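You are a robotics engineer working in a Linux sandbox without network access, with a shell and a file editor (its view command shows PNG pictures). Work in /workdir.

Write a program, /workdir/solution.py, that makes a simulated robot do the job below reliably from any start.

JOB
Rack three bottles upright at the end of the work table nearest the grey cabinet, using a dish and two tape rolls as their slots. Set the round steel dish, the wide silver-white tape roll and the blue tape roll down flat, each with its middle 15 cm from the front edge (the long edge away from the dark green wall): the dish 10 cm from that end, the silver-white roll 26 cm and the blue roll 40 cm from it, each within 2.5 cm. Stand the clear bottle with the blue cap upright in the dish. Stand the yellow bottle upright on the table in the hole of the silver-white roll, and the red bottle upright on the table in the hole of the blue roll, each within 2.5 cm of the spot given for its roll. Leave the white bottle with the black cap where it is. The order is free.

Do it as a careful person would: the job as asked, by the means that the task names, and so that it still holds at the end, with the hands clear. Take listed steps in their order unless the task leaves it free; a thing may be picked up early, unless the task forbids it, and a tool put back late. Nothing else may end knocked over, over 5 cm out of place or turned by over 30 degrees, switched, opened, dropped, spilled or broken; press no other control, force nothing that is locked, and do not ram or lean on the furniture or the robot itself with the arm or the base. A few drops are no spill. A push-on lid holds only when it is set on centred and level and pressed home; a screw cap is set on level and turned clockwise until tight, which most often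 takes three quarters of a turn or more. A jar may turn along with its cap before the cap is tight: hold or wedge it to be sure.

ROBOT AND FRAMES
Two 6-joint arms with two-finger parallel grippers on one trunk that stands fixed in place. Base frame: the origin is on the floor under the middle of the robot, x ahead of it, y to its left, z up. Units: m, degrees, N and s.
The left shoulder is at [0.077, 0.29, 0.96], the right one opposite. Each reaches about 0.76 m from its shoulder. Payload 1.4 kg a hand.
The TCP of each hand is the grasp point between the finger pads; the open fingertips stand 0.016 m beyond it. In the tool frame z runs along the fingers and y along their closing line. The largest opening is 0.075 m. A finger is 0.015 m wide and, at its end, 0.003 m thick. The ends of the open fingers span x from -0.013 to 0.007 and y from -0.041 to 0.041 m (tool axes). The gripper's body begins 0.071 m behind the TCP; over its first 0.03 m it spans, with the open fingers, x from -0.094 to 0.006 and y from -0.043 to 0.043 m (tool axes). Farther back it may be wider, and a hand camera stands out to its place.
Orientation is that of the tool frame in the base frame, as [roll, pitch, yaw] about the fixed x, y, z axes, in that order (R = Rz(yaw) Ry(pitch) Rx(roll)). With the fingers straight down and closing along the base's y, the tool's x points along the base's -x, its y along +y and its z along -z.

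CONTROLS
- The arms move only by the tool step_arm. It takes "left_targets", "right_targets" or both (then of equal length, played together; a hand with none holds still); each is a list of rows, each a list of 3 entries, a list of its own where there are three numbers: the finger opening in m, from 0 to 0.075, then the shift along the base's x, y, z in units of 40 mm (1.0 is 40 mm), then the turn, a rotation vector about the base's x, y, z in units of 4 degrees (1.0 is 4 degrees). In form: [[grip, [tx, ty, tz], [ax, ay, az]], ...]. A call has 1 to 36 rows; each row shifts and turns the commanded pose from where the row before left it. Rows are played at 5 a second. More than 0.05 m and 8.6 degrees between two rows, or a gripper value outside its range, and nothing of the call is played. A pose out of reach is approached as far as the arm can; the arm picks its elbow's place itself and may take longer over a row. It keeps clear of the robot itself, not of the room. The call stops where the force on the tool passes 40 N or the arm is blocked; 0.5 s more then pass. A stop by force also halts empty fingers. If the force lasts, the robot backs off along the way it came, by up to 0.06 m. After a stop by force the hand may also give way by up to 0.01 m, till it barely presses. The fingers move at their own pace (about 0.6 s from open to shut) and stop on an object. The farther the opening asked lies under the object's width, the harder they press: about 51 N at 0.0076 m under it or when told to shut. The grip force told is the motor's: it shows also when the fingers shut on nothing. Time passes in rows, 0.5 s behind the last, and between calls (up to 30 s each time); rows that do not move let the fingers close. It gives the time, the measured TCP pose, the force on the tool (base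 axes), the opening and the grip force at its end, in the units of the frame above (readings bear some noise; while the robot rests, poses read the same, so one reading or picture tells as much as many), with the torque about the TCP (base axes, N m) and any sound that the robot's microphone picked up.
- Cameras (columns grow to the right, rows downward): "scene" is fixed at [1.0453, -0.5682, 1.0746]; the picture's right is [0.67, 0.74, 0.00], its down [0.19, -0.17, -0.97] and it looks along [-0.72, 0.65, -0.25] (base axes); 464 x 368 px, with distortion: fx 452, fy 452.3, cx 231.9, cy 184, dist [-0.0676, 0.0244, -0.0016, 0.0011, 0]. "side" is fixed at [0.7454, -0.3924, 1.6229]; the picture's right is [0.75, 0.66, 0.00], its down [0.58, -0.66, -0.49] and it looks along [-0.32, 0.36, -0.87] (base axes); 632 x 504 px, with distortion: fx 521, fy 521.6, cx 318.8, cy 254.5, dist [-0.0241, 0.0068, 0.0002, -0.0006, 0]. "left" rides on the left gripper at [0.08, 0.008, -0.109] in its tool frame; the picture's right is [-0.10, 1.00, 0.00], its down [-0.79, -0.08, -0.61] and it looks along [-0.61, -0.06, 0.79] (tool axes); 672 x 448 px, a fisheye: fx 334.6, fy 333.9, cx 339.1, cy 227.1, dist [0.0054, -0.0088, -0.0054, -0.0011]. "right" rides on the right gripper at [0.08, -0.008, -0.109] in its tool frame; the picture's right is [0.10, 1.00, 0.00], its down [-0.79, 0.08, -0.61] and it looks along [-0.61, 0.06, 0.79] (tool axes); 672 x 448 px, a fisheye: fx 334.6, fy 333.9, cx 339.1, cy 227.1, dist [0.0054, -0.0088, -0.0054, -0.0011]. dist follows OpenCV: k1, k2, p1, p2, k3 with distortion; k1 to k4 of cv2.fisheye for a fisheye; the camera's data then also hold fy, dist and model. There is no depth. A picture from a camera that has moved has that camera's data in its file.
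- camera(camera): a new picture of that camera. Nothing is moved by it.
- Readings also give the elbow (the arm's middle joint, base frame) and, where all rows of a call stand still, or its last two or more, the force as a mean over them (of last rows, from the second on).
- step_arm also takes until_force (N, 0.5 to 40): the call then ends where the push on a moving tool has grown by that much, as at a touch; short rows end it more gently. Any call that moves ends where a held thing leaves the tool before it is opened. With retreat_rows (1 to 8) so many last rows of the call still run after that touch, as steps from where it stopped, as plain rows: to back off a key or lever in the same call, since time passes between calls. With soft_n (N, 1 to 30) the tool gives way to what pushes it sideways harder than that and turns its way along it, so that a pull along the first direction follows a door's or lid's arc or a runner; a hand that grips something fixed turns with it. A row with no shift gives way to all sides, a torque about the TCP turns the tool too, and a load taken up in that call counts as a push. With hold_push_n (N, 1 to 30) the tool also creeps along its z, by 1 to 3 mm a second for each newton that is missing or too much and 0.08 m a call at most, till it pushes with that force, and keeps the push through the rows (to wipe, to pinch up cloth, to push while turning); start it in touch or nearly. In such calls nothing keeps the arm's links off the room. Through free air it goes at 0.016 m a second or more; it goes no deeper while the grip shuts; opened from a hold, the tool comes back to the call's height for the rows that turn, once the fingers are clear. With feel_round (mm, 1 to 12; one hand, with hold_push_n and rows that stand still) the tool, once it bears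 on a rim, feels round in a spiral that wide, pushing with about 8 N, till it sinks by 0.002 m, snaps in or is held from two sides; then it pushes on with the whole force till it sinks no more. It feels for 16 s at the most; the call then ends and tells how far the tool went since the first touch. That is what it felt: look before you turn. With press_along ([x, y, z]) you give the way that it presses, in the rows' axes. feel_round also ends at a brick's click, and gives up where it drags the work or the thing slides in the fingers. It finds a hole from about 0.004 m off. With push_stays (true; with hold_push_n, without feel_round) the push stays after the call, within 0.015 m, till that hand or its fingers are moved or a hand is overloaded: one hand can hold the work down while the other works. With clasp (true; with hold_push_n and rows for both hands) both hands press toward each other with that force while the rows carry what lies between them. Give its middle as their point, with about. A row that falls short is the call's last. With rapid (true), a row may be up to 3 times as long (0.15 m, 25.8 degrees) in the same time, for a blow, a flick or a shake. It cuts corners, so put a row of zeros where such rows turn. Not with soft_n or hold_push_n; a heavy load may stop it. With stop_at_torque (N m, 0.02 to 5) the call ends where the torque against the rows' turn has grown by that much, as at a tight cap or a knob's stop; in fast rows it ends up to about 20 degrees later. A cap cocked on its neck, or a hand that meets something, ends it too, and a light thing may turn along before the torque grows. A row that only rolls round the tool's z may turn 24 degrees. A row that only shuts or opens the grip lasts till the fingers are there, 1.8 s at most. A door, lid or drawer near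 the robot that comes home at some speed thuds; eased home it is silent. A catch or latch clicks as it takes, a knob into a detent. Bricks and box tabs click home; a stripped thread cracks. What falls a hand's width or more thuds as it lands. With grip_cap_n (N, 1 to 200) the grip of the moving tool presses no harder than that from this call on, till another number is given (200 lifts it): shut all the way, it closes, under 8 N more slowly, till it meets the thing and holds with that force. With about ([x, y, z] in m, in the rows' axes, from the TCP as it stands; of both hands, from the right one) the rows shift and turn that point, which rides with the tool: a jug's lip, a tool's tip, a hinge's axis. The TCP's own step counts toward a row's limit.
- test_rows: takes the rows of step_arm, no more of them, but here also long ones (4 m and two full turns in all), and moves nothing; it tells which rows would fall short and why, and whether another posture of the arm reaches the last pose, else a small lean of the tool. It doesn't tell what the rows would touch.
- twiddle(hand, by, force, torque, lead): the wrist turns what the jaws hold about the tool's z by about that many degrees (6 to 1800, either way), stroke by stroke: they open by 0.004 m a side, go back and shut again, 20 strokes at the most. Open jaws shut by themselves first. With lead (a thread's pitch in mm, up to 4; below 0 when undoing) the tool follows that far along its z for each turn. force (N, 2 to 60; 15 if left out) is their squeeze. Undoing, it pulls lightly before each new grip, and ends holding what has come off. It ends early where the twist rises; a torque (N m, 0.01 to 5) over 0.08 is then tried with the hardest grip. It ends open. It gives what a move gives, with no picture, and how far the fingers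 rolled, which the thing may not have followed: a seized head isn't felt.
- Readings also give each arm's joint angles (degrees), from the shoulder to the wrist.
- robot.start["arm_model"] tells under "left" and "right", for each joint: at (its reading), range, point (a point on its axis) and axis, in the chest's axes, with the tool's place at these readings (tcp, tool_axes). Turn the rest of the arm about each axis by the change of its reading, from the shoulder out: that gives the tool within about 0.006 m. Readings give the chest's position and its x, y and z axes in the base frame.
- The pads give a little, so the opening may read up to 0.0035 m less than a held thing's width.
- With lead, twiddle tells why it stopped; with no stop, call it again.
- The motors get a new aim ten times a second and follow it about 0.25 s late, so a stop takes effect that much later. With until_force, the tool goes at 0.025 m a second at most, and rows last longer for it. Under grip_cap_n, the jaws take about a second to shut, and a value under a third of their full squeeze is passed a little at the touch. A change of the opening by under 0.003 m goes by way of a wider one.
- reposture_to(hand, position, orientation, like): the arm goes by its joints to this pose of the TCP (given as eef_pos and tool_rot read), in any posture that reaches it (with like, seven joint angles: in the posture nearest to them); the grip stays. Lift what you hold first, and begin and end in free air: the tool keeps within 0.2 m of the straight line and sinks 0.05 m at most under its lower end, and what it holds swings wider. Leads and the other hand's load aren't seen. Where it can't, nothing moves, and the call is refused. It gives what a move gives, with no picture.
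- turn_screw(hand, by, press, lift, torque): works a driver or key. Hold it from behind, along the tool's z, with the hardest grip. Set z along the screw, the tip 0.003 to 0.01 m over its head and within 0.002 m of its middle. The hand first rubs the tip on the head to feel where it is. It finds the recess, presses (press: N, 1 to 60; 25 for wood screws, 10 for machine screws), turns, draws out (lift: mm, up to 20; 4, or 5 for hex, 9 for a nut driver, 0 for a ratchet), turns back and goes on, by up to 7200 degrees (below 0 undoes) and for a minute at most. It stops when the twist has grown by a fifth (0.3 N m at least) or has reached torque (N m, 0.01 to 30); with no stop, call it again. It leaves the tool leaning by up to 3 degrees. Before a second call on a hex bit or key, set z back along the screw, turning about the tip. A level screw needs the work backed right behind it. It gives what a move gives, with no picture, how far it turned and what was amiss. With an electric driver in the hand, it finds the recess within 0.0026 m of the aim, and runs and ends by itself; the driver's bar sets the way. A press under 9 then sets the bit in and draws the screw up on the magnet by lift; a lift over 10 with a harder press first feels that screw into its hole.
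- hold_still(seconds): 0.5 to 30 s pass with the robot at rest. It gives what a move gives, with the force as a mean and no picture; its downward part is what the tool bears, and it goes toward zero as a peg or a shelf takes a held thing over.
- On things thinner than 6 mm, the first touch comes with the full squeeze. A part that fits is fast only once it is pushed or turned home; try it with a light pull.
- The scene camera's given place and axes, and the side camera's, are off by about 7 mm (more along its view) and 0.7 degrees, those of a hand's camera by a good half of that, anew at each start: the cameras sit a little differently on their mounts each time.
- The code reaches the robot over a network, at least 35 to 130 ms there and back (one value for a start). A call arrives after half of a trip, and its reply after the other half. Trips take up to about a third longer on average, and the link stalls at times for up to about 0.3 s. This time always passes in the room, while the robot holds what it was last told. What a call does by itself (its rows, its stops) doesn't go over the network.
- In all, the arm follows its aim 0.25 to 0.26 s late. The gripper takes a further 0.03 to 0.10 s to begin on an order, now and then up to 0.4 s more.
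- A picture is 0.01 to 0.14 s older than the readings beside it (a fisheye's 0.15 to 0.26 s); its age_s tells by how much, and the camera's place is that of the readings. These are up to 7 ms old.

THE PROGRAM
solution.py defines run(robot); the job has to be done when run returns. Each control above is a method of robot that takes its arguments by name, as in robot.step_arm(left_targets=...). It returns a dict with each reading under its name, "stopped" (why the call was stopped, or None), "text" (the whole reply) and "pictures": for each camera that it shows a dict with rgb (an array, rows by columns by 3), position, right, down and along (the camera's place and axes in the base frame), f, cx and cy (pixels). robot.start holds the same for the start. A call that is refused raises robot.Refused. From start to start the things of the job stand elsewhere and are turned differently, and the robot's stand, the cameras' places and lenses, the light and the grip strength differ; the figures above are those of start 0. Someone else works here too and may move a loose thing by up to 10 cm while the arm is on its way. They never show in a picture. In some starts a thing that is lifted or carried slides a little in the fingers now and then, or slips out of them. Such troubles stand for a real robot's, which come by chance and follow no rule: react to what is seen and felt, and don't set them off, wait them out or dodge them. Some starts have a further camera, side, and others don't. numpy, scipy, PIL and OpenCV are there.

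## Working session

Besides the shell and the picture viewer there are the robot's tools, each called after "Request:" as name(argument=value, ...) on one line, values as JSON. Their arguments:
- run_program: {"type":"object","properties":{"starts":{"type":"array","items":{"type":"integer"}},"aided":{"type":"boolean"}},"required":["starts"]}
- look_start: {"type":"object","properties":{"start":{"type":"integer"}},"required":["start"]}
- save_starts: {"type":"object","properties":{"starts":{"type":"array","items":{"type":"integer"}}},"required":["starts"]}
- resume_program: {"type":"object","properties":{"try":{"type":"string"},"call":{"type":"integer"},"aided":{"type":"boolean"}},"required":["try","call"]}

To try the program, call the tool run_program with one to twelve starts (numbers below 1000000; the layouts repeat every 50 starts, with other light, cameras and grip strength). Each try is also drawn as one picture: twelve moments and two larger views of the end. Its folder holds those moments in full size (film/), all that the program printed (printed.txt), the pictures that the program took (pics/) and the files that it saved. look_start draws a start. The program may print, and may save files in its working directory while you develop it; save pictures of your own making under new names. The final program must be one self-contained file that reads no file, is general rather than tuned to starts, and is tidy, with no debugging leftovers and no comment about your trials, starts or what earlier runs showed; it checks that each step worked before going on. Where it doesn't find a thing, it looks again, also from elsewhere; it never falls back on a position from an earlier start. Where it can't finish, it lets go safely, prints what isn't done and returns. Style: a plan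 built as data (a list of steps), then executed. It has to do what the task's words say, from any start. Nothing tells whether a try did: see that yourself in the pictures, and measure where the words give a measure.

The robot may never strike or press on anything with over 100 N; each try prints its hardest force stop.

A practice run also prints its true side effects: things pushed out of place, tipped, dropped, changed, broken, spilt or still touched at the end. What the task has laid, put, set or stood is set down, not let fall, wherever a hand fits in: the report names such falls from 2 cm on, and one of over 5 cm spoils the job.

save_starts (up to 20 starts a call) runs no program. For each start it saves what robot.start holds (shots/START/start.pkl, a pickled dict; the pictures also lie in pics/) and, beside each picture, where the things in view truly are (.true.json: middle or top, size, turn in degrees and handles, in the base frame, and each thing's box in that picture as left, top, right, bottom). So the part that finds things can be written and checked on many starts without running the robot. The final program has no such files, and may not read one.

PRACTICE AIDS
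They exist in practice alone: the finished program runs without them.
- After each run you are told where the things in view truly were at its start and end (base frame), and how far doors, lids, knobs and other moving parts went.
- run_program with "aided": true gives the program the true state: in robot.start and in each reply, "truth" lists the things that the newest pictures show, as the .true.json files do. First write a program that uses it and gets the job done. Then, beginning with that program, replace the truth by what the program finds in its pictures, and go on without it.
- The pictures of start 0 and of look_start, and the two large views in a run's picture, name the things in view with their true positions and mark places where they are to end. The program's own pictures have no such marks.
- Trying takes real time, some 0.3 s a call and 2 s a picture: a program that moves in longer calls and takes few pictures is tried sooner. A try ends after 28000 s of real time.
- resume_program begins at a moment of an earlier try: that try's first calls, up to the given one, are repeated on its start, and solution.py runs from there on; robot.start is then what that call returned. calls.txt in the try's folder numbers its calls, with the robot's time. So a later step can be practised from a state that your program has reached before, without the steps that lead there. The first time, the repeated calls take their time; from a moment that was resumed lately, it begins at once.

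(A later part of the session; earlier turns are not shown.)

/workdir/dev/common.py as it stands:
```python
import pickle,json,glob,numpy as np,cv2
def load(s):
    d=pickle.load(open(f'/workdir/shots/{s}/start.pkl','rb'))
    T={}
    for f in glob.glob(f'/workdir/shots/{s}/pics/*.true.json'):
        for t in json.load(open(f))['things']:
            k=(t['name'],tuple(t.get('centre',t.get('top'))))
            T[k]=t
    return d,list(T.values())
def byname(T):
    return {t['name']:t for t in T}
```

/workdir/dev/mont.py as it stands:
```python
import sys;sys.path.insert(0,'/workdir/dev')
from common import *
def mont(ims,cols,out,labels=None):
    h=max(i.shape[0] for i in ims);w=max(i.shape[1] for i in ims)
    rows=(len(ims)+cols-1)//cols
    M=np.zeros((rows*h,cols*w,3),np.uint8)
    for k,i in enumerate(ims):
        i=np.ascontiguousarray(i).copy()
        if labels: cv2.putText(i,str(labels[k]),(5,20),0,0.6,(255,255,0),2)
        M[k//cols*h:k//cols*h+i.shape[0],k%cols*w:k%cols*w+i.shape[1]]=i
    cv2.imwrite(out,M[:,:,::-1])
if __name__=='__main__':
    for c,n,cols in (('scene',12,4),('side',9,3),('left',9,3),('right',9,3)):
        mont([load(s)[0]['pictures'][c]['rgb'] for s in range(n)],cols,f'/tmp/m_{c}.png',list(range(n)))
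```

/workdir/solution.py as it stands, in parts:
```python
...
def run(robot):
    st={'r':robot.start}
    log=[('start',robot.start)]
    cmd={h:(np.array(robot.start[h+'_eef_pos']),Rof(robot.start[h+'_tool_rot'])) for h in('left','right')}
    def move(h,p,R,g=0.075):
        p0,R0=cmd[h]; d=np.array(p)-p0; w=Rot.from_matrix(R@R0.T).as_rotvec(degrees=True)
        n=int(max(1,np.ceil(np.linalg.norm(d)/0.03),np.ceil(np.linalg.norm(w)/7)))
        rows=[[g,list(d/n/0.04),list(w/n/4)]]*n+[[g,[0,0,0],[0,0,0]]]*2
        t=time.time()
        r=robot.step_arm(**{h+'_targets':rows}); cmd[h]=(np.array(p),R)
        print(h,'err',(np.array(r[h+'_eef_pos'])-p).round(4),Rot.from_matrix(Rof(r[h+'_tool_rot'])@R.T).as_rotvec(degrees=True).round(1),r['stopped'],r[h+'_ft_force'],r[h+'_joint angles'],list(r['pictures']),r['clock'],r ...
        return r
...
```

View /tmp/m.png

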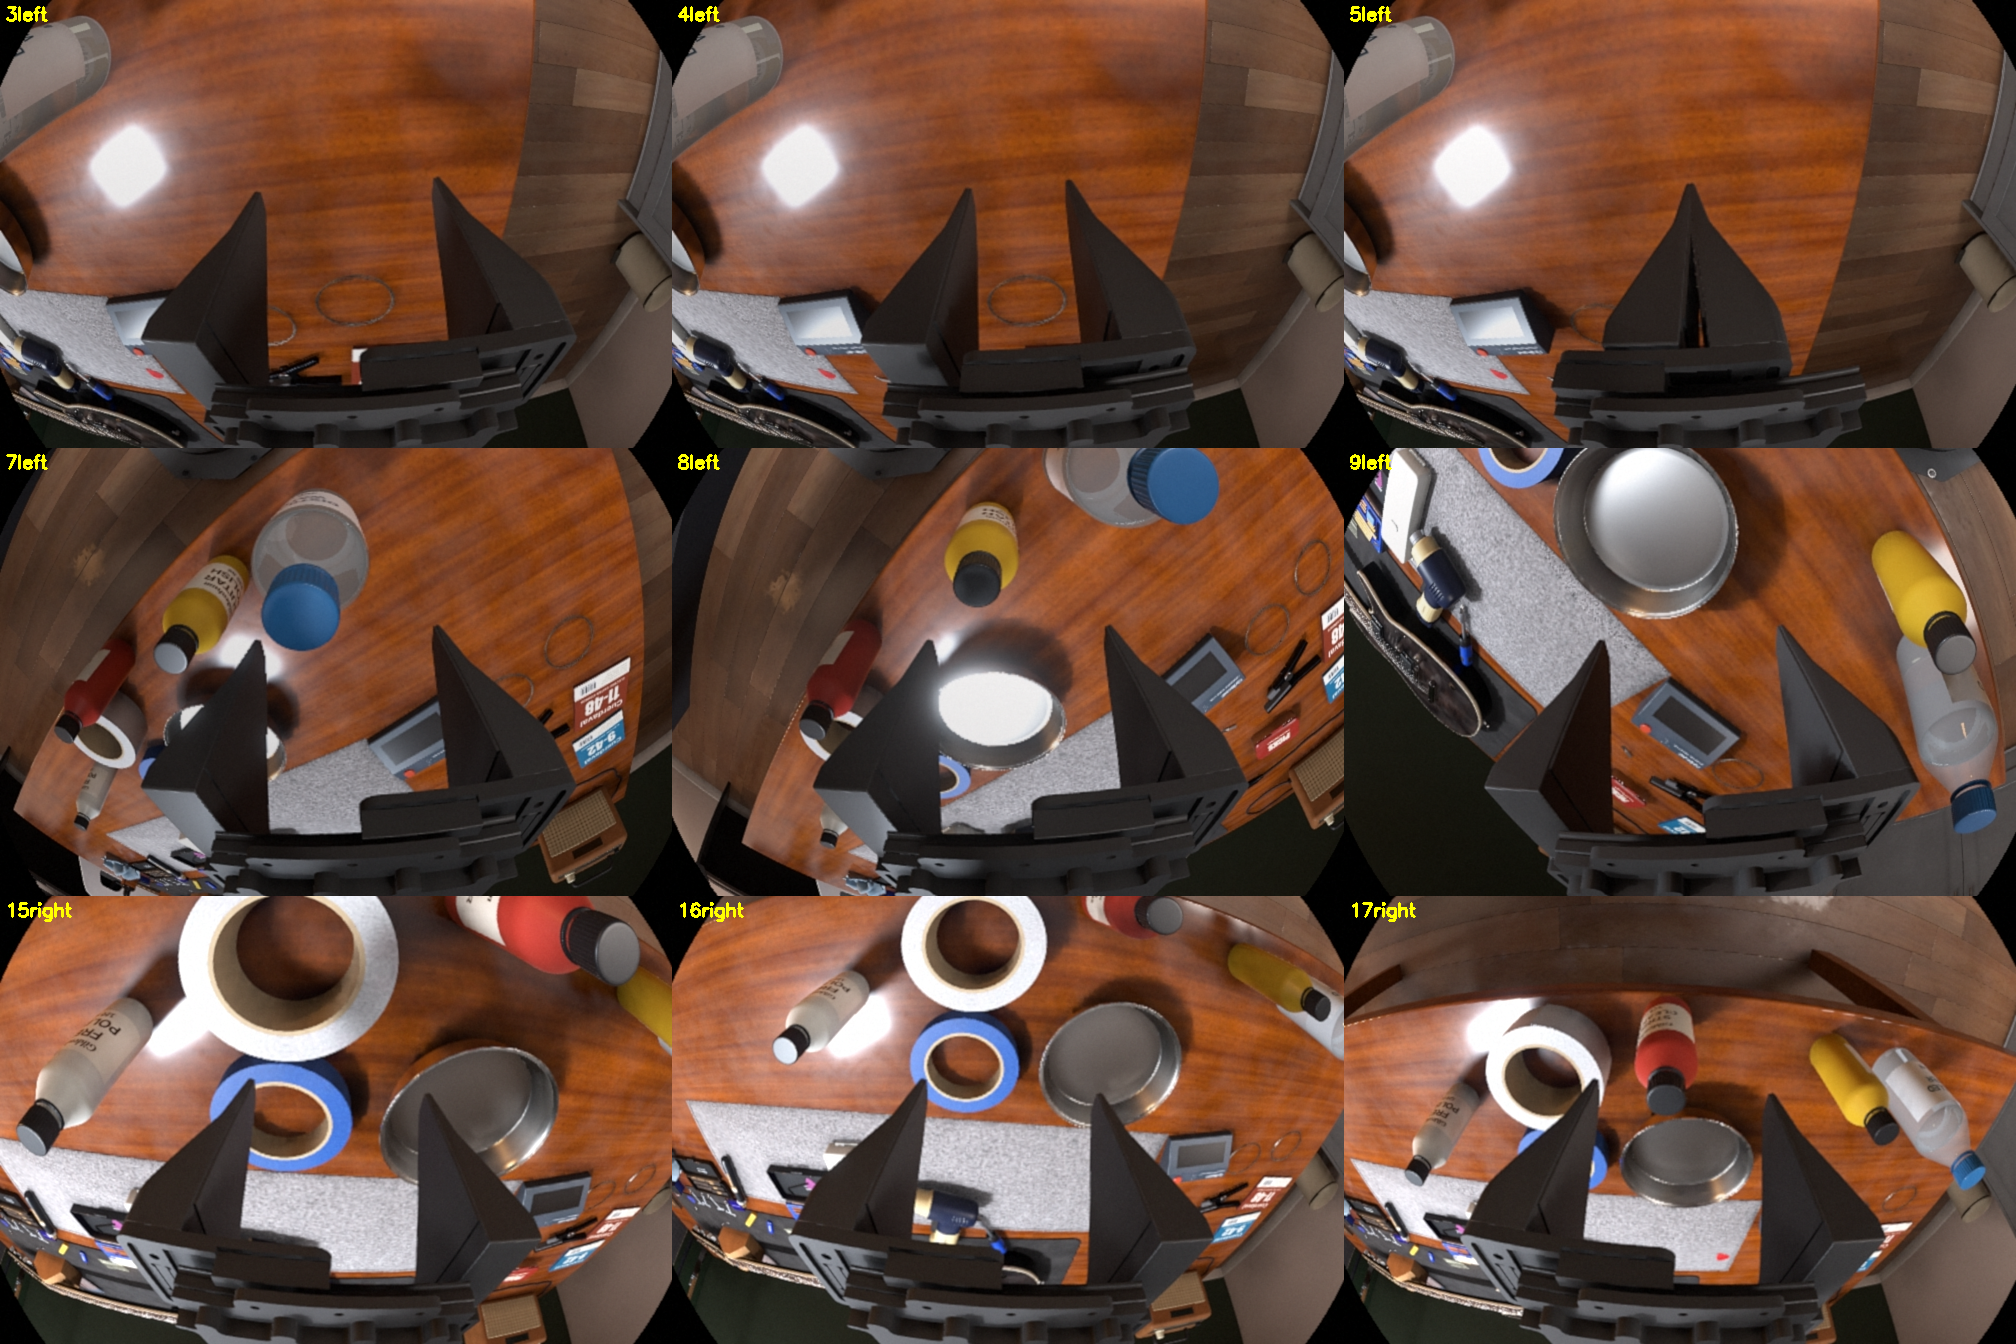

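View /workdir/runs/003_start1/film.png

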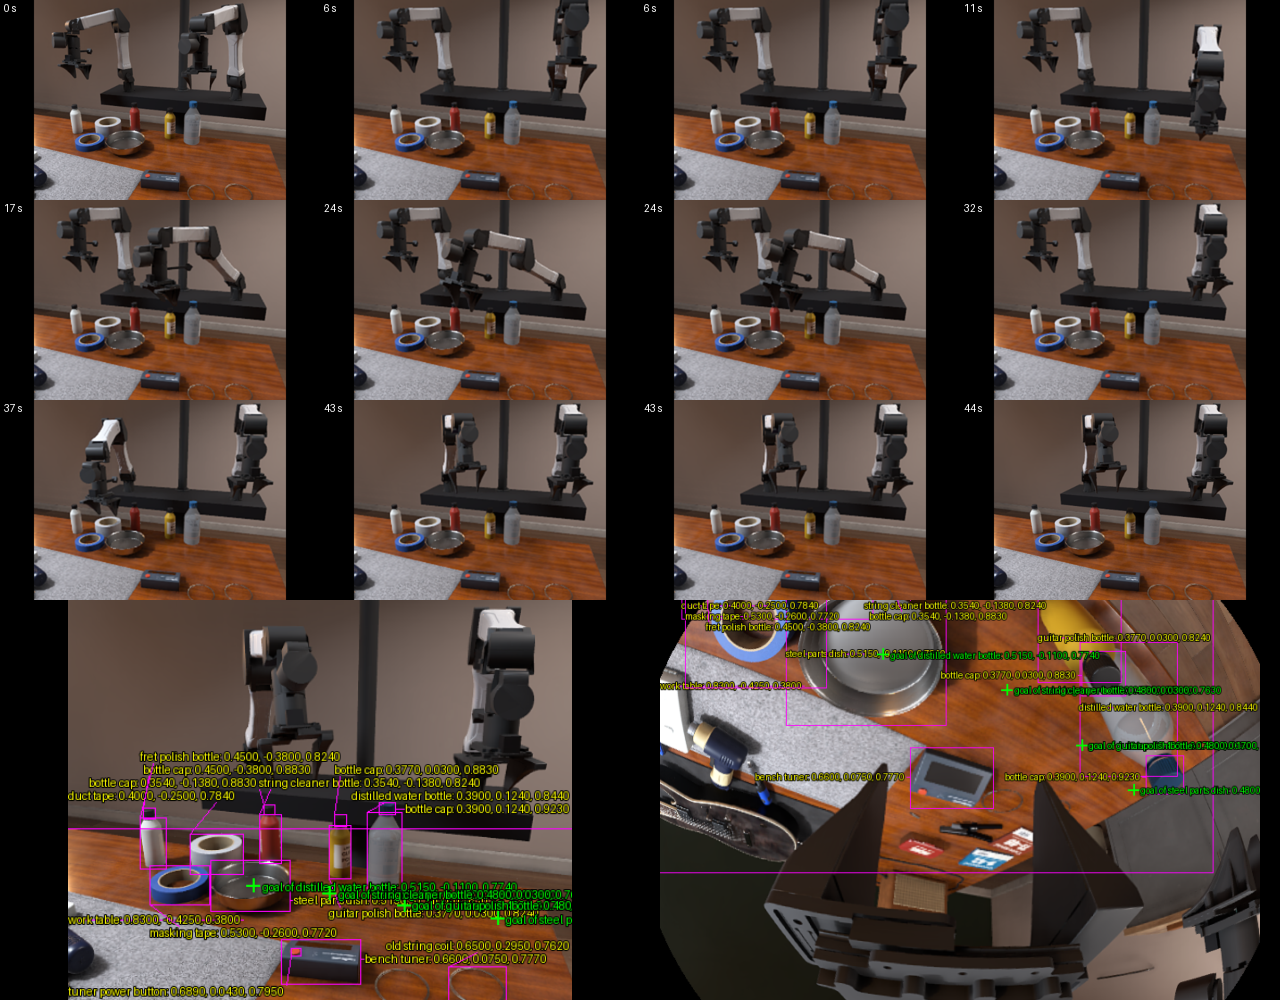

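```bash
cd /workdir; cat > dev/cam0.py <<'E'
import numpy as np,cv2
from scipy.spatial.transform import Rotation as Rot
class Cam:
    def __init__(s,p):
        s.p=p;s.pos=np.array(p['position'],float)
        R=np.stack([p['right'],p['down'],p['along']],1); u,_,vt=np.linalg.svd(R); s.R=u@vt
    def proj(s,X):
        p=s.p;c=(X-s.pos)@s.R;k=p['dist']
        if p['model']=='fisheye':
            r=np.hypot(c[...,0],c[...,1])+1e-12;t=np.arctan2(r,c[...,2]);t2=t*t
            d=t*(1+t2*(k[0]+t2*(k[1]+t2*(k[2]+t2*k[3]))))/r
            x,y=c[...,0]*d,c[...,1]*d
        else:
            a,b=c[...,0]/c[...,2],c[...,1]/c[...,2];r2=a*a+b*b
            g=1+r2*(k[0]+r2*(k[1]+r2*k[4]))
            x=a*g+2*k[2]*a*b+k[3]*(r2+2*a*a);y=b*g+k[2]*(r2+2*b*b)+2*k[3]*a*b
        return np.stack([p['f']*x+p['cx'],p['fy']*y+p['cy']],-1)
E
python3 - <<'E'
import sys;sys.path.insert(0,'/workdir/dev')
from mont import *
from cam0 import *
# rectify onto the vertical plane through each object's axis, low cameras
ims=[];lab=[]
for n,ss in (('distilled water bottle',[(32,'scene'),(3,'side')]),('fret polish bottle',[(0,'scene'),(3,'scene')]),('steel parts dish',[(0,'scene'),(32,'scene')])):
  for s,c in ss:
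    d,T=load(s);t=byname(T)[n];C=Cam(d['pictures'][c]);o=np.array([*t['centre'][:2],0.76])
    v=o-C.pos;e=np.array([v[1],-v[0],0]);e/=np.linalg.norm(e)
    a,z=np.meshgrid(np.arange(-300,300)/3000,np.arange(570,-90,-1)/3000)
    uv=C.proj(o+a[...,None]*e+z[...,None]*[0,0,1]).astype(np.float32)
    im=cv2.remap(C.p['rgb'],uv[...,0],uv[...,1],cv2.INTER_CUBIC)
    im[::30,::3]=(0,255,0);im[::3,::30]=(0,255,0);im[570]=255;im[:,300]=255
    ims.append(im);lab.append('%d elev %.0f'%(s,np.degrees(np.arctan2(-v[2],np.hypot(*v[:2])))))
mont(ims,3,'/tmp/m.png',lab)
E
```

```text
(no output)
```

View /tmp/m.png

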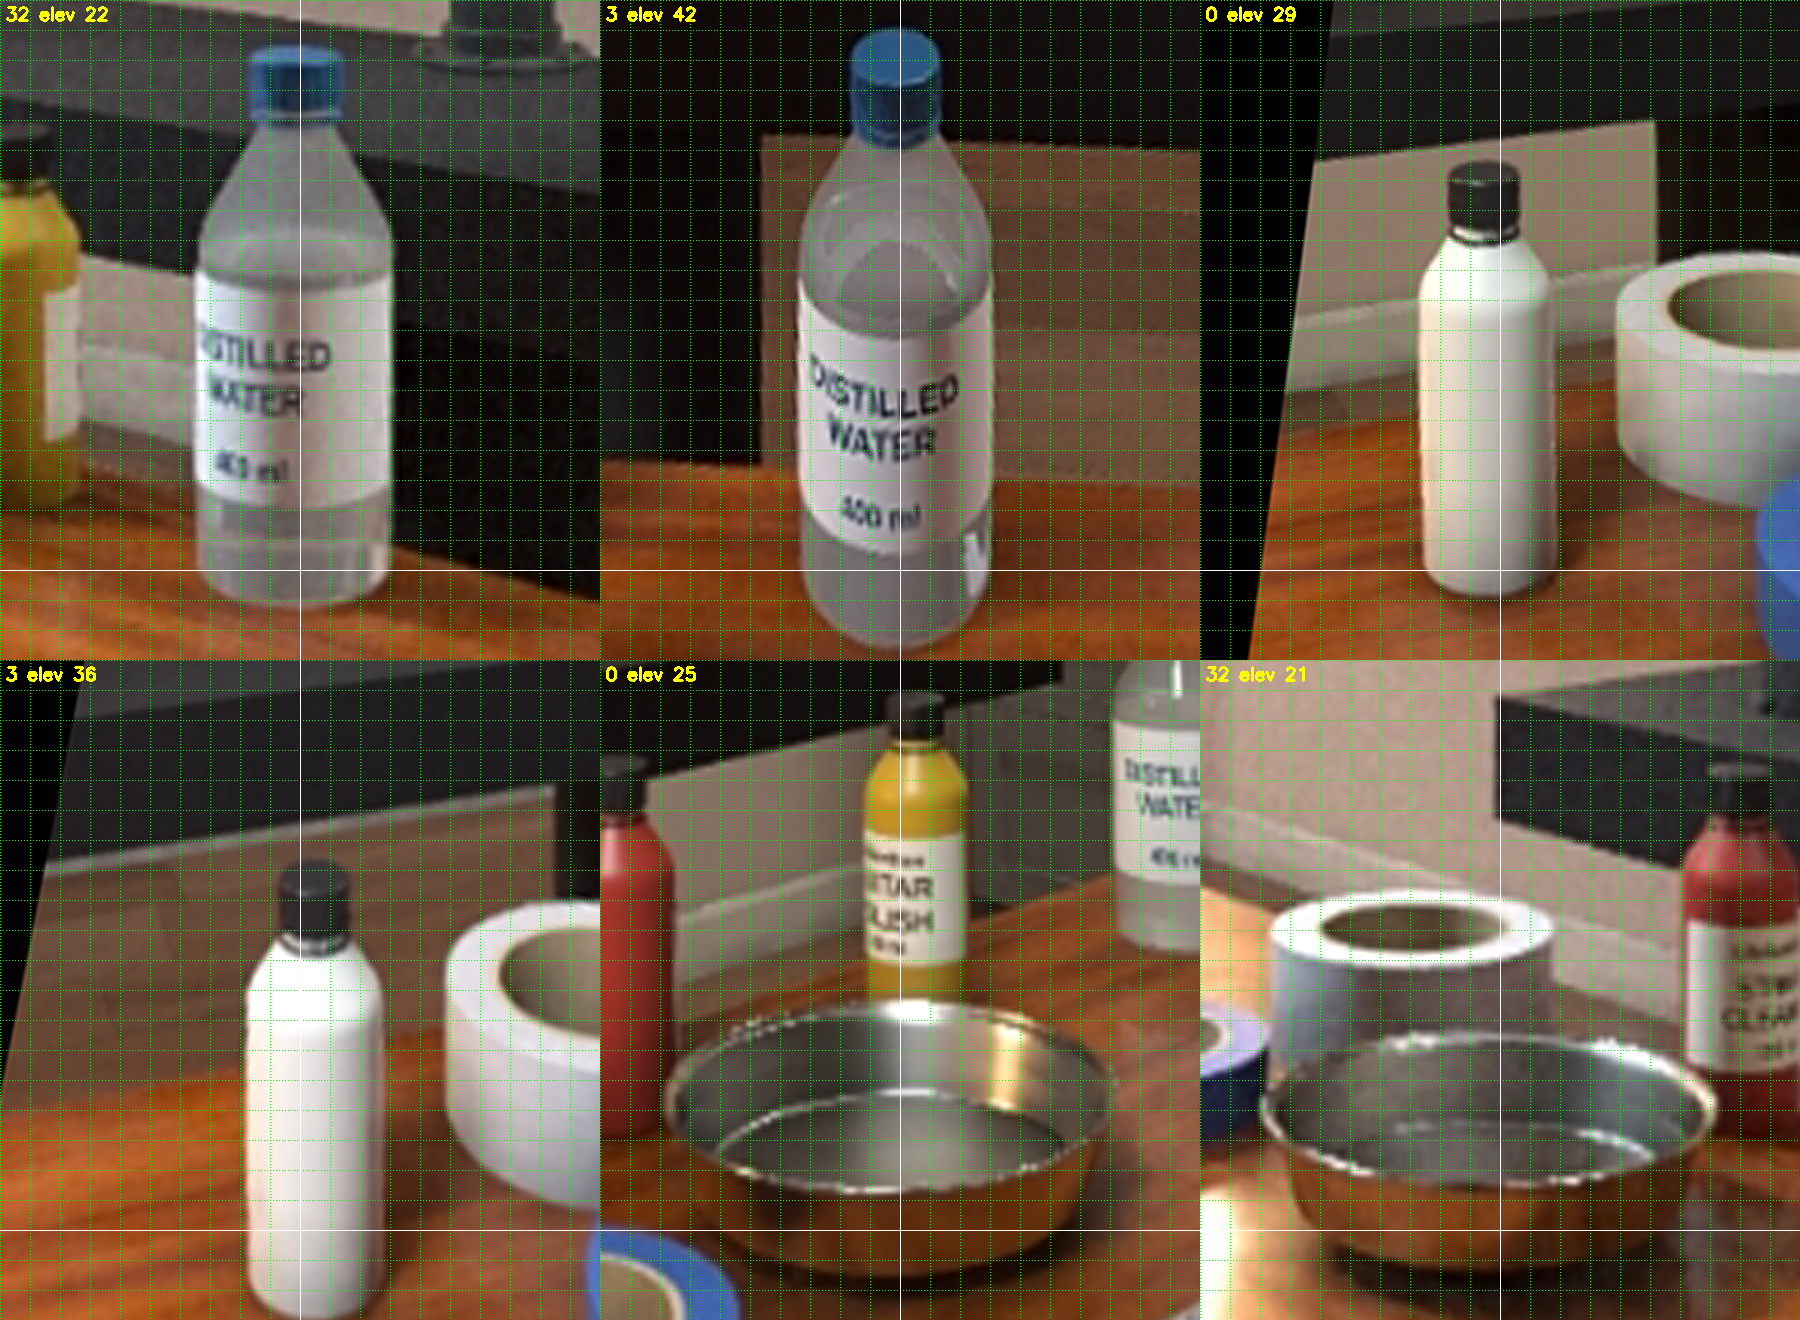

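```bash
cd /workdir; cat > dev/core.py <<'E'
import numpy as np, cv2
from scipy.spatial.transform import Rotation
UP=np.array([0,0,1.])
def rot(v): return Rotation.from_rotvec(v).as_matrix()
def rotvec(R): return Rotation.from_matrix(R).as_rotvec()
def unit(v): return v/(np.linalg.norm(v,axis=-1,keepdims=True)+1e-12)
def frame(R,p):
    R,p=np.asarray(R,float),np.asarray(p,float)
    T=np.zeros(np.broadcast_shapes(R.shape[:-2],p.shape[:-1])+(4,4));T[...,:3,:3]=R;T[...,:3,3]=p;T[...,3,3]=1
    return T
def apply(T,P): return P@np.swapaxes(T[...,:3,:3],-1,-2)+T[...,None,:3,3]
inv=np.linalg.inv
IDX=[0,1,3,4,5,6]
class Chain:
    def __init__(s,start,h):
        m=start['arm_model'][h]
        s.at=np.radians(m['at'])[IDX]; s.pt=np.array(m['point'])[IDX]+start['chest position']; s.ax=unit(np.array(m['axis'])[IDX])
        s.range=np.radians(m['range'])[IDX]
        s.T0=frame(Rotation.from_matrix(np.array(m['tool_axes']).T).as_matrix(),np.array(m['tcp'])+start['chest position'])
    def fk(s,q,full=False):
        T=np.eye(4);P=[];A=[]
        for i in range(6):
            P.append(T[:3,:3]@s.pt[i]+T[:3,3]);A.append(T[:3,:3]@s.ax[i])
            R=rot(s.ax[i]*(q[i]-s.at[i]));T=T@frame(R,s.pt[i]-R@s.pt[i])
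        return (T@s.T0,np.array(P),np.array(A)) if full else T@s.T0
def tool(r,h): return frame(Rotation.from_euler('xyz',r[h+'_tool_rot'],degrees=True).as_matrix(),r[h+'_eef_pos'])
def joints(r,h): return np.radians(r[h+'_joint angles'])[IDX]
class View:
    def __init__(s,p):
        s.p=p;s.rgb=p['rgb']
        s.pose=frame(Rotation.from_matrix(np.stack([p['right'],p['down'],p['along']],1)).as_matrix(),p['position'])
        s.lab=cv2.cvtColor(cv2.GaussianBlur(s.rgb.astype(np.float32)/255,(0,0),0.8),cv2.COLOR_RGB2Lab)
        s.gx=cv2.Sobel(s.lab,cv2.CV_32F,1,0,scale=1/8);s.gy=cv2.Sobel(s.lab,cv2.CV_32F,0,1,scale=1/8)
        xx,yy,xy=[cv2.GaussianBlur(a.sum(2),(0,0),1.2) for a in(s.gx**2,s.gy**2,s.gx*s.gy)]
        d=np.hypot(xx-yy,2*xy);coh=d/(xx+yy+1e-6);ang=0.5*np.arctan2(2*xy,xx-yy)
        e=d/(d+2.0**2)*coh**2
        s.edges=np.stack([e*np.maximum(0,np.cos(2*(ang-k*np.pi/12)))**3 for k in range(12)],-1).astype(np.float32)
        s._sp={}
    def spread(s,r):
        if r not in s._sp:
            k=cv2.getStructuringElement(cv2.MORPH_ELLIPSE,(2*r+1,2*r+1))
            s._sp[r]=cv2.GaussianBlur(cv2.dilate(s.edges,k),(0,0),0.5*r+0.3)
        return s._sp[r]
    def pix(s,c):
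        p=s.p;k=p['dist']
        if p['model']=='fisheye':
            r=np.hypot(c[...,0],c[...,1])+1e-12;t=np.arctan2(r,c[...,2]);t=np.minimum(t,1.4);t2=t*t
            d=t*(1+t2*(k[0]+t2*(k[1]+t2*(k[2]+t2*k[3]))))/r
            x,y=c[...,0]*d,c[...,1]*d
        else:
            z=np.maximum(c[...,2],1e-3)
            a,b=c[...,0]/z,c[...,1]/z;r2=a*a+b*b
            g=1+r2*(k[0]+r2*(k[1]+r2*k[4]))
            x=a*g+2*k[2]*a*b+k[3]*(r2+2*a*a);y=b*g+k[2]*(r2+2*b*b)+2*k[3]*a*b
        return np.stack([p['f']*x+p['cx'],p['fy']*y+p['cy']],-1)
    def inside(s,uv,m=3):
        h,w=s.rgb.shape[:2]
        ok=(uv[...,0]>m)&(uv[...,0]<w-1-m)&(uv[...,1]>m)&(uv[...,1]<h-1-m)
        if s.p['model']=='fisheye': ok&=np.hypot(uv[...,0]-s.p['cx'],uv[...,1]-s.p['cy'])<350
        return ok
SMALL=[(0,0),(0.0205,0),(0.022,0.002),(0.022,0.094),(0.020,0.101),(0.012,0.110),(0.012,0.131),(0,0.131)]
PROF={'water':[(0,0),(0.029,0),(0.032,0.004),(0.032,0.108),(0.030,0.116),(0.013,0.148),(0.015,0.149),(0.015,0.171),(0,0.171)],
 'yellow':SMALL,'red':SMALL,'white':SMALL,
 'duct':[(0.038,0),(0.0575,0),(0.0575,0.048),(0.038,0.048),(0.038,0)],
 'blue':[(0.038,0),(0.056,0),(0.056,0.024),(0.041,0.024),(0.041,0)],
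 'dish':[(0,0.012),(0.063,0.012),(0.075,0.041),(0,0.041)]}
NAMES={'steel parts dish':'dish','duct tape':'duct','masking tape':'blue','distilled water bottle':'water','guitar polish bottle':'yellow','string cleaner bottle':'red','fret polish bottle':'white'}
def outline(prof,eye,step=0.005):
    prof=np.array(prof);d=np.diff(prof,axis=0);n=unit(np.c_[d[:,1],-d[:,0]])
    D=np.hypot(*eye[:2]);az=np.arctan2(eye[1],eye[0]);H=eye[2];P=[];T=[];tag=[]
    for i in range(len(d)):
        r,z=prof[i]
        if n[i,0]>0.3:
            c=(r-n[i,1]*(H-z)/n[i,0])/D;k=int(np.hypot(*d[i])/step)
            if abs(c)<1 and k:
                for a in(az+np.arccos(c),az-np.arccos(c)):
                    q=prof[i]+d[i]*((np.arange(k)+.5)/k)[:,None]
                    P.append(np.c_[q[:,0]*np.cos(a),q[:,0]*np.sin(a),q[:,1]]);T.append(np.tile(np.sign(a-az)*unit(np.array([d[i,0]*np.cos(a),d[i,0]*np.sin(a),d[i,1]])),(k,1)));tag+=[i+.5]*k
        if i and d[i-1,0]*d[i,1]-d[i-1,1]*d[i,0]>0:
            k=max(16,int(2*np.pi*r/step));a=np.arange(k)*2*np.pi/k
            f=[n[j,0]*(D*np.cos(a-az)-r)+n[j,1]*(H-z)>0 for j in(i-1,i)]
            ok=(f[0]|f[1]) if z==prof[:,1].max() else f[0]^f[1]
            sg=np.where(f[1],-1,1)[ok] if n[i,0]>-0.5 else np.ones(ok.sum())
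            a=a[ok];P.append(np.c_[r*np.cos(a),r*np.sin(a),z+0*a]);T.append(sg[:,None]*np.c_[-np.sin(a),np.cos(a),0*a]);tag+=[i]*len(a)
    return np.vstack(P),np.vstack(T),np.array(tag)
def hidden(P,eye,prof,o):
    prof=np.array(prof);top=prof[:,1].argmax();pr=prof[1:top+1]
    zs=np.linspace(pr[0,1],pr[-1,1],24);rs=np.interp(zs,pr[:,1],pr[:,0])
    P=P-o;e=eye-o;t=(zs[None]-P[:,2:])/(e[2]-P[:,2:])
    q=P[:,None,:2]+t[...,None]*(e[:2]-P[:,None,:2])
    return ((t>0.0)&(np.linalg.norm(q,axis=-1)<rs+0.002)).any(1)
def model(things,table,eye):
    P=[];T=[];L=[];G=[]
    for n,o in things.items():
        p,t,g=outline(PROF[n],eye-o);P.append(p+o);T.append(t);L+=[n]*len(p);G+=list(g)
    fx,ey=table;s=np.arange(0.01,1.0,0.012)
    P.append(np.c_[fx+0*s,ey-s,0.759+0*s]);T.append(np.tile([0,1.,0],(len(s),1)));L+=['front']*len(s);G+=[0]*len(s)
    s=s[s<0.7];P.append(np.c_[fx+s,ey+0*s,0.759+0*s]);T.append(np.tile([1.,0,0],(len(s),1)));L+=['end']*len(s);G+=[0]*len(s)
    P=np.vstack(P);T=np.vstack(T);L=np.array(L);G=np.array(G);ok=np.ones(len(P),bool)
    for n,o in things.items(): ok&=(L==n)|~hidden(P,eye,PROF[n],o)
    return P[ok],T[ok],L[ok],G[ok]
def gripper_hulls(gap):
    H=[]
    for s in(-1,1):
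        H.append(np.array([[x,s*(gap/2+y),z] for x,y,z in[(0.005,0,0.017),(0.005,0.003,0.017),(-0.005,0,0.017),(-0.005,0.003,0.017),(0.007,0,-0.068),(0.007,0.026,-0.068),(-0.08,0,-0.068),(-0.08,0.026,-0.068),(0.007,0,-0.08),(0.007,0.026,-0.08)]]))
    H.append(np.array([[x,y,z] for x in(-0.094,0.007) for y in(-0.052,0.052) for z in(-0.068,-0.13)]))
    return H
def grip_mask(v,Tcam_tool,gap,grow=8):
    M=np.zeros(v.rgb.shape[:2],np.uint8)
    for h in gripper_hulls(gap):
        t=np.linspace(0,1,5)[:,None,None,None];h=(h[:,None]*t+h[None]*(1-t)).reshape(-1,3)
        cv2.fillConvexPoly(M,cv2.convexHull(v.pix(apply(Tcam_tool,h)).round().astype(np.int32)),1)
    return cv2.dilate(M,np.ones((2*grow+1,)*2,np.uint8))>0
def look(img,uv):
    h,w=img.shape[:2];i=np.rint(uv).astype(int)
    return img[i[...,1].clip(0,h-1),i[...,0].clip(0,w-1)]
def samp(img,uv): return cv2.remap(img,uv[...,0].astype(np.float32),uv[...,1].astype(np.float32),cv2.INTER_LINEAR,borderMode=cv2.BORDER_REPLICATE)
def projn(v,Tcw,P,T):
    a=v.pix(apply(Tcw,P));t=unit(v.pix(apply(Tcw,P+T*1e-4))-a)
    return a,np.stack([t[...,1],-t[...,0]],-1)
def escore(v,uv,n,r):
    E=v.spread(r);h,w=E.shape[:2];i=np.rint(uv).astype(int)
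    return E[i[...,1].clip(0,h-1),i[...,0].clip(0,w-1),np.rint(np.arctan2(n[...,1],n[...,0])*12/np.pi).astype(int)%12]
def nudge(T,x):
    x=np.asarray(x);return frame(rot(x[...,3:])@T[:3,:3],T[:3,3]+x[...,:3])
def match(v,uv,n,sig):
    s=np.arange(-int(2.5*sig+2),int(2.5*sig+2)+.1,0.5);q=uv[:,None]+s[:,None]*n[:,None]
    gx,gy=samp(v.gx,q),samp(v.gy,q);nx,ny=n[:,0,None,None],n[:,1,None,None]
    a=((gx*nx+gy*ny)**2).sum(-1);b=((gx*ny-gy*nx)**2).sum(-1)
    m=np.sqrt(a);m=cv2.GaussianBlur(m,(5,1),1.0)
    pk=np.zeros(m.shape,bool);pk[:,1:-1]=(m[:,1:-1]>m[:,:-2])&(m[:,1:-1]>=m[:,2:])
    good=a/(a+1.5**2)*(a/(a+b+1e-9))**4
    w=pk*good*np.sqrt(m)*np.exp(-s**2/2/(sig+0.5)**2);k=w.argmax(1).clip(1,len(s)-2);i=np.arange(len(k))
    l,c,r=m[i,k-1],m[i,k],m[i,k+1]
    return s[k]+0.25*((l-r)/np.minimum(l-2*c+r,-1e-6)).clip(-1,1),good[i,k]*pk[i,k]
def fit_pose(v,things,table,mask,T0=None,rng=8,sp=0.01,sr=0.1):
    T0=v.pose if T0 is None else T0
    P,T,L,G=model(things,table,T0[:3,3])
    st=1.0 if rng>3 else 0.5
    g=np.radians(np.arange(-rng,rng+.1,st));W=np.stack(np.meshgrid(g,g,g),-1).reshape(-1,3);W=W[np.linalg.norm(W,axis=1)<np.radians(rng*1.2)]
    Ts=nudge(T0,np.c_[0*W,W]);uv,n=projn(v,inv(Ts),P[::3],T[::3]);ok=v.inside(uv)&~look(mask,uv)
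    sc=((escore(v,uv,n,4)-0.25)*ok).sum(1);x=np.r_[0,0,0,W[sc.argmax()]]
    for sig in(5,5,4,3,3,2,2,1.5,1.2,1,1):
        Tc=nudge(T0,x);P,T,L,G=model(things,table,Tc[:3,3]);uv,n=projn(v,inv(Tc),P,T);ok=v.inside(uv)&~look(mask,uv)
        P,T,L,G,uv,n=P[ok],T[ok],L[ok],G[ok],uv[ok],n[ok]
        d,w=match(v,uv,n,sig)
        J=(((v.pix(apply(inv(nudge(T0,x+1e-5*np.eye(6))),P))-uv)*n).sum(-1)/1e-5).T
        Pi=np.diag(1/np.r_[[sp]*3,[sr]*3]**2);dx=np.zeros(6)
        for _ in range(3):
            r=d-J@dx;ww=w/(1+(r/(0.7*sig))**2)**2/sig**2/4
            Hh=J.T@(J*ww[:,None])+Pi;dx=np.linalg.solve(Hh,J.T@(ww*d)-Pi@x)
        x=x+dx
    return nudge(T0,x),x,dict(P=P,uv=uv,n=n,d=d,w=w,L=L,G=G,sd=np.sqrt(np.diag(inv(Hh))),q=((abs(d)<1.2)&(w>0.3)).mean())
def draw(v,o,mask=None):
    im=v.rgb.copy()
    if mask is not None: cv2.drawContours(im,cv2.findContours(mask.astype(np.uint8),cv2.RETR_LIST,cv2.CHAIN_APPROX_NONE)[0],-1,(255,0,255),1)
    for (a,b),d,w in zip(o['uv'],o['d'],o['w']): cv2.circle(im,(int(round(a)),int(round(b))),1,(0,255,0) if abs(d)<1.2 and w>.3 else (0,120,255),-1)
    return im
def truthmap(T):
    th={NAMES[t['name']]:np.array([*t['centre'][:2],t['foot_top_z'][0]]) for t in T if t['name'] in NAMES}
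    c=[t for t in T if t['name']=='work table'][0]['centre']
    return th,(c[0]-0.5,c[1]+0.855)
E
cat > dev/t1.py <<'E'
import sys;sys.path.insert(0,'/workdir/dev')
from mont import *
from core import *
np.set_printoptions(suppress=True,linewidth=200,precision=1)
L=pickle.load(open(sys.argv[1]+'/log.pkl','rb'));S=L[0][1];th,tb=truthmap(S['truth'])
ch={h:Chain(S,h) for h in('left','right')};ims=[];last=None
for k,r in L:
    if k=='move': last=r
    elif k!='start' and last:
        v=View(r['pictures'][k]);Tt=tool(last,k);F=ch[k].fk(joints(last,k))
        mask=grip_mask(v,inv(v.pose)@Tt,last[k+'_finger_gap'])
        T,x,o=fit_pose(v,th,tb,mask)
        print(k,np.degrees(joints(last,k)),'fk',(F-Tt)[:3,3]*1e3,'dp',x[:3]*1e3,'dr',np.degrees(x[3:]),'tool',Tt[:3,:3].T@x[:3]*1e3,Tt[:3,:3].T@np.degrees(x[3:]),'q %.2f'%o['q'])
        ims.append(draw(v,o,mask))
mont([ims[i] for i in(0,1,6,8,14,16)],3,'/tmp/m.png')
E
time python3 dev/t1.py runs/003_start1
```

```text
right [-19.8   5.7  89.4  84.5  90.3 -20. ] fk [-0.  -0.1  0.3] dp [-5.3 -0.2 -6.4] dr [-0.2 -3.7 -1.9] tool [ 5.4 -0.1  6.4] [ 0.2 -3.6  1.9] q 0.86
left [ 0.2 31.7 53.3 80.1 90.1  0.1] fk [-0.2 -0.1  0.2] dp [ 2.5 -4.7  0.2] dr [ 0.7  0.4 -0. ] tool [-2.4 -4.7  0.4] [-0.6  0.4  0.2] q 0.77
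left [ 0.3 47.4 66.3 65.9 90.2  0.2] fk [-0.4 -0.3 -0.1] dp [ 2.8 -5.1  0.1] dr [0.8 0.3 0. ] tool [-2.8 -5.1 -0.1] [-0.8  0.3 -0. ] q 0.93
left [ 0.2 47.4 66.3 65.9 90.1  0.2] fk [-0.4 -0.2 -0.1] dp [ 2.7 -5.5  0. ] dr [ 0.8  0.3 -0. ] tool [-2.7 -5.5 -0. ] [-0.8  0.3  0. ] q 0.93
left [ 0.2 47.5 66.3 65.9 90.1  0.2] fk [-0.4 -0.2 -0.3] dp [ 2.6 -5.3  0. ] dr [ 0.8  0.1 -0.1] tool [-2.6 -5.3 -0. ] [-0.8  0.1  0.1] q 0.94
left [ 0.2 47.2 44.8 87.6 90.1  0.2] fk [ 0.2 -0.2 -0.1] dp [ 2.6 -6.5 -0.7] dr [ 0.9  0.  -0.2] tool [-2.6 -6.5  0.7] [-0.9  0.   0.2] q 0.79
left [26.4 39.4 62.1 78.4 90.  -3.5] fk [ 0.  -0.4 -0.3] dp [-0.1 -6.5 -0.9] dr [ 1.2 -0.3  0. ] tool [-3.2 -5.6  0.9] [-1.2  0.3 -0. ] q 0.80
left [38.4 51.9 39.7 87.6 89.8 -1.7] fk [-0.  -0.1  0.1] dp [-0.9 -6.5 -2.3] dr [ 1.3 -0.7 -0. ] tool [-3.5 -5.5  2.4] [-1.4  0.3  0.1] q 0.75
left [35.2 45.  57.6 58.3 88.5 85.6] fk [ 0.  -0.1 -0.3] dp [ 4.7 -3.4 -7.8] dr [ 2.  -0.4  0.4] tool [-0.4 -2.9  9.2] [-1.  -1.9  0.2] q 0.88
left [38.9 62.9 19.4 76.6 89.7 16.9] fk [0.3 0.1 0.1] dp [ 0.7 -4.5 -3.4] dr [1.6 0.  0.5] tool [-0.9 -3.5  4.4] [-1.6  0.6 -0. ] q 0.84
left [ 45.1  49.7  48.4  62.9  91.1 -67.5] fk [-0.  -0.3  0.1] dp [-2.9 -2.7 -2.6] dr [1.7 0.2 0.1] tool [-3.4 -2.4  2.3] [0.8 1.5 0.3] q 0.89
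left [-2.5 12.1 93.9 73.6 90.3 14.5] fk [-0.4 -0.  -0.2] dp [ 1.6 -4.5 -1.3] dr [ 1.  -0.2 -0.1] tool [-0.2 -4.8  1.3] [-0.8 -0.5  0.1] q 0.77
right [ 7.2 25.3 73.  81.8 90.1  7. ] fk [-0.  0. -0.] dp [-6.7  3.1 -5.8] dr [ 1.3 -3.3 -2.2] tool [6.7 3.1 5.9] [-1.3 -3.3  2.2] q 0.87
right [ 6.8 37.2 54.7 87.8 90.   6.7] fk [-0.3  0.1 -0.2] dp [-6.8  3.7 -6.7] dr [ 1.4 -3.1 -1.8] tool [6.8 3.7 6.7] [-1.3 -3.1  1.8] q 0.85
right [10.3 38.2 77.6 63.3 90.  10.3] fk [-0.2 -0.2 -0.1] dp [-6.   2.8 -5.6] dr [ 1.4 -3.1 -2.1] tool [6.1 2.8 5.5] [-1.4 -3.1  2.1] q 0.83
right [10.5 38.8 54.2 87.8 90.  10.5] fk [-0.6  0.1 -0. ] dp [-6.   2.3 -6.6] dr [ 1.4 -3.  -2.1] tool [5.9 2.3 6.7] [-1.5 -3.   2.1] q 0.88
right [27.7 17.1 92.7 70.3 89.9 27.6] fk [ 0.2 -0.4  0.2] dp [-7.5  6.6 -4. ] dr [ 2.1 -2.7 -2.1] tool [7.5 6.6 4. ] [-2.1 -2.7  2.1] q 0.83
right [32.9 40.7 48.3 75.6 90.8  3.1] fk [-0.2 -0.4 -0.1] dp [-9.2  4.4 -5.2] dr [ 2.8 -2.1 -1.9] tool [7.  8.4 3.5] [-0.9 -3.2  2.2] q 0.88
real	0m5.949s
user	0m5.726s
sys	0m0.352s
```

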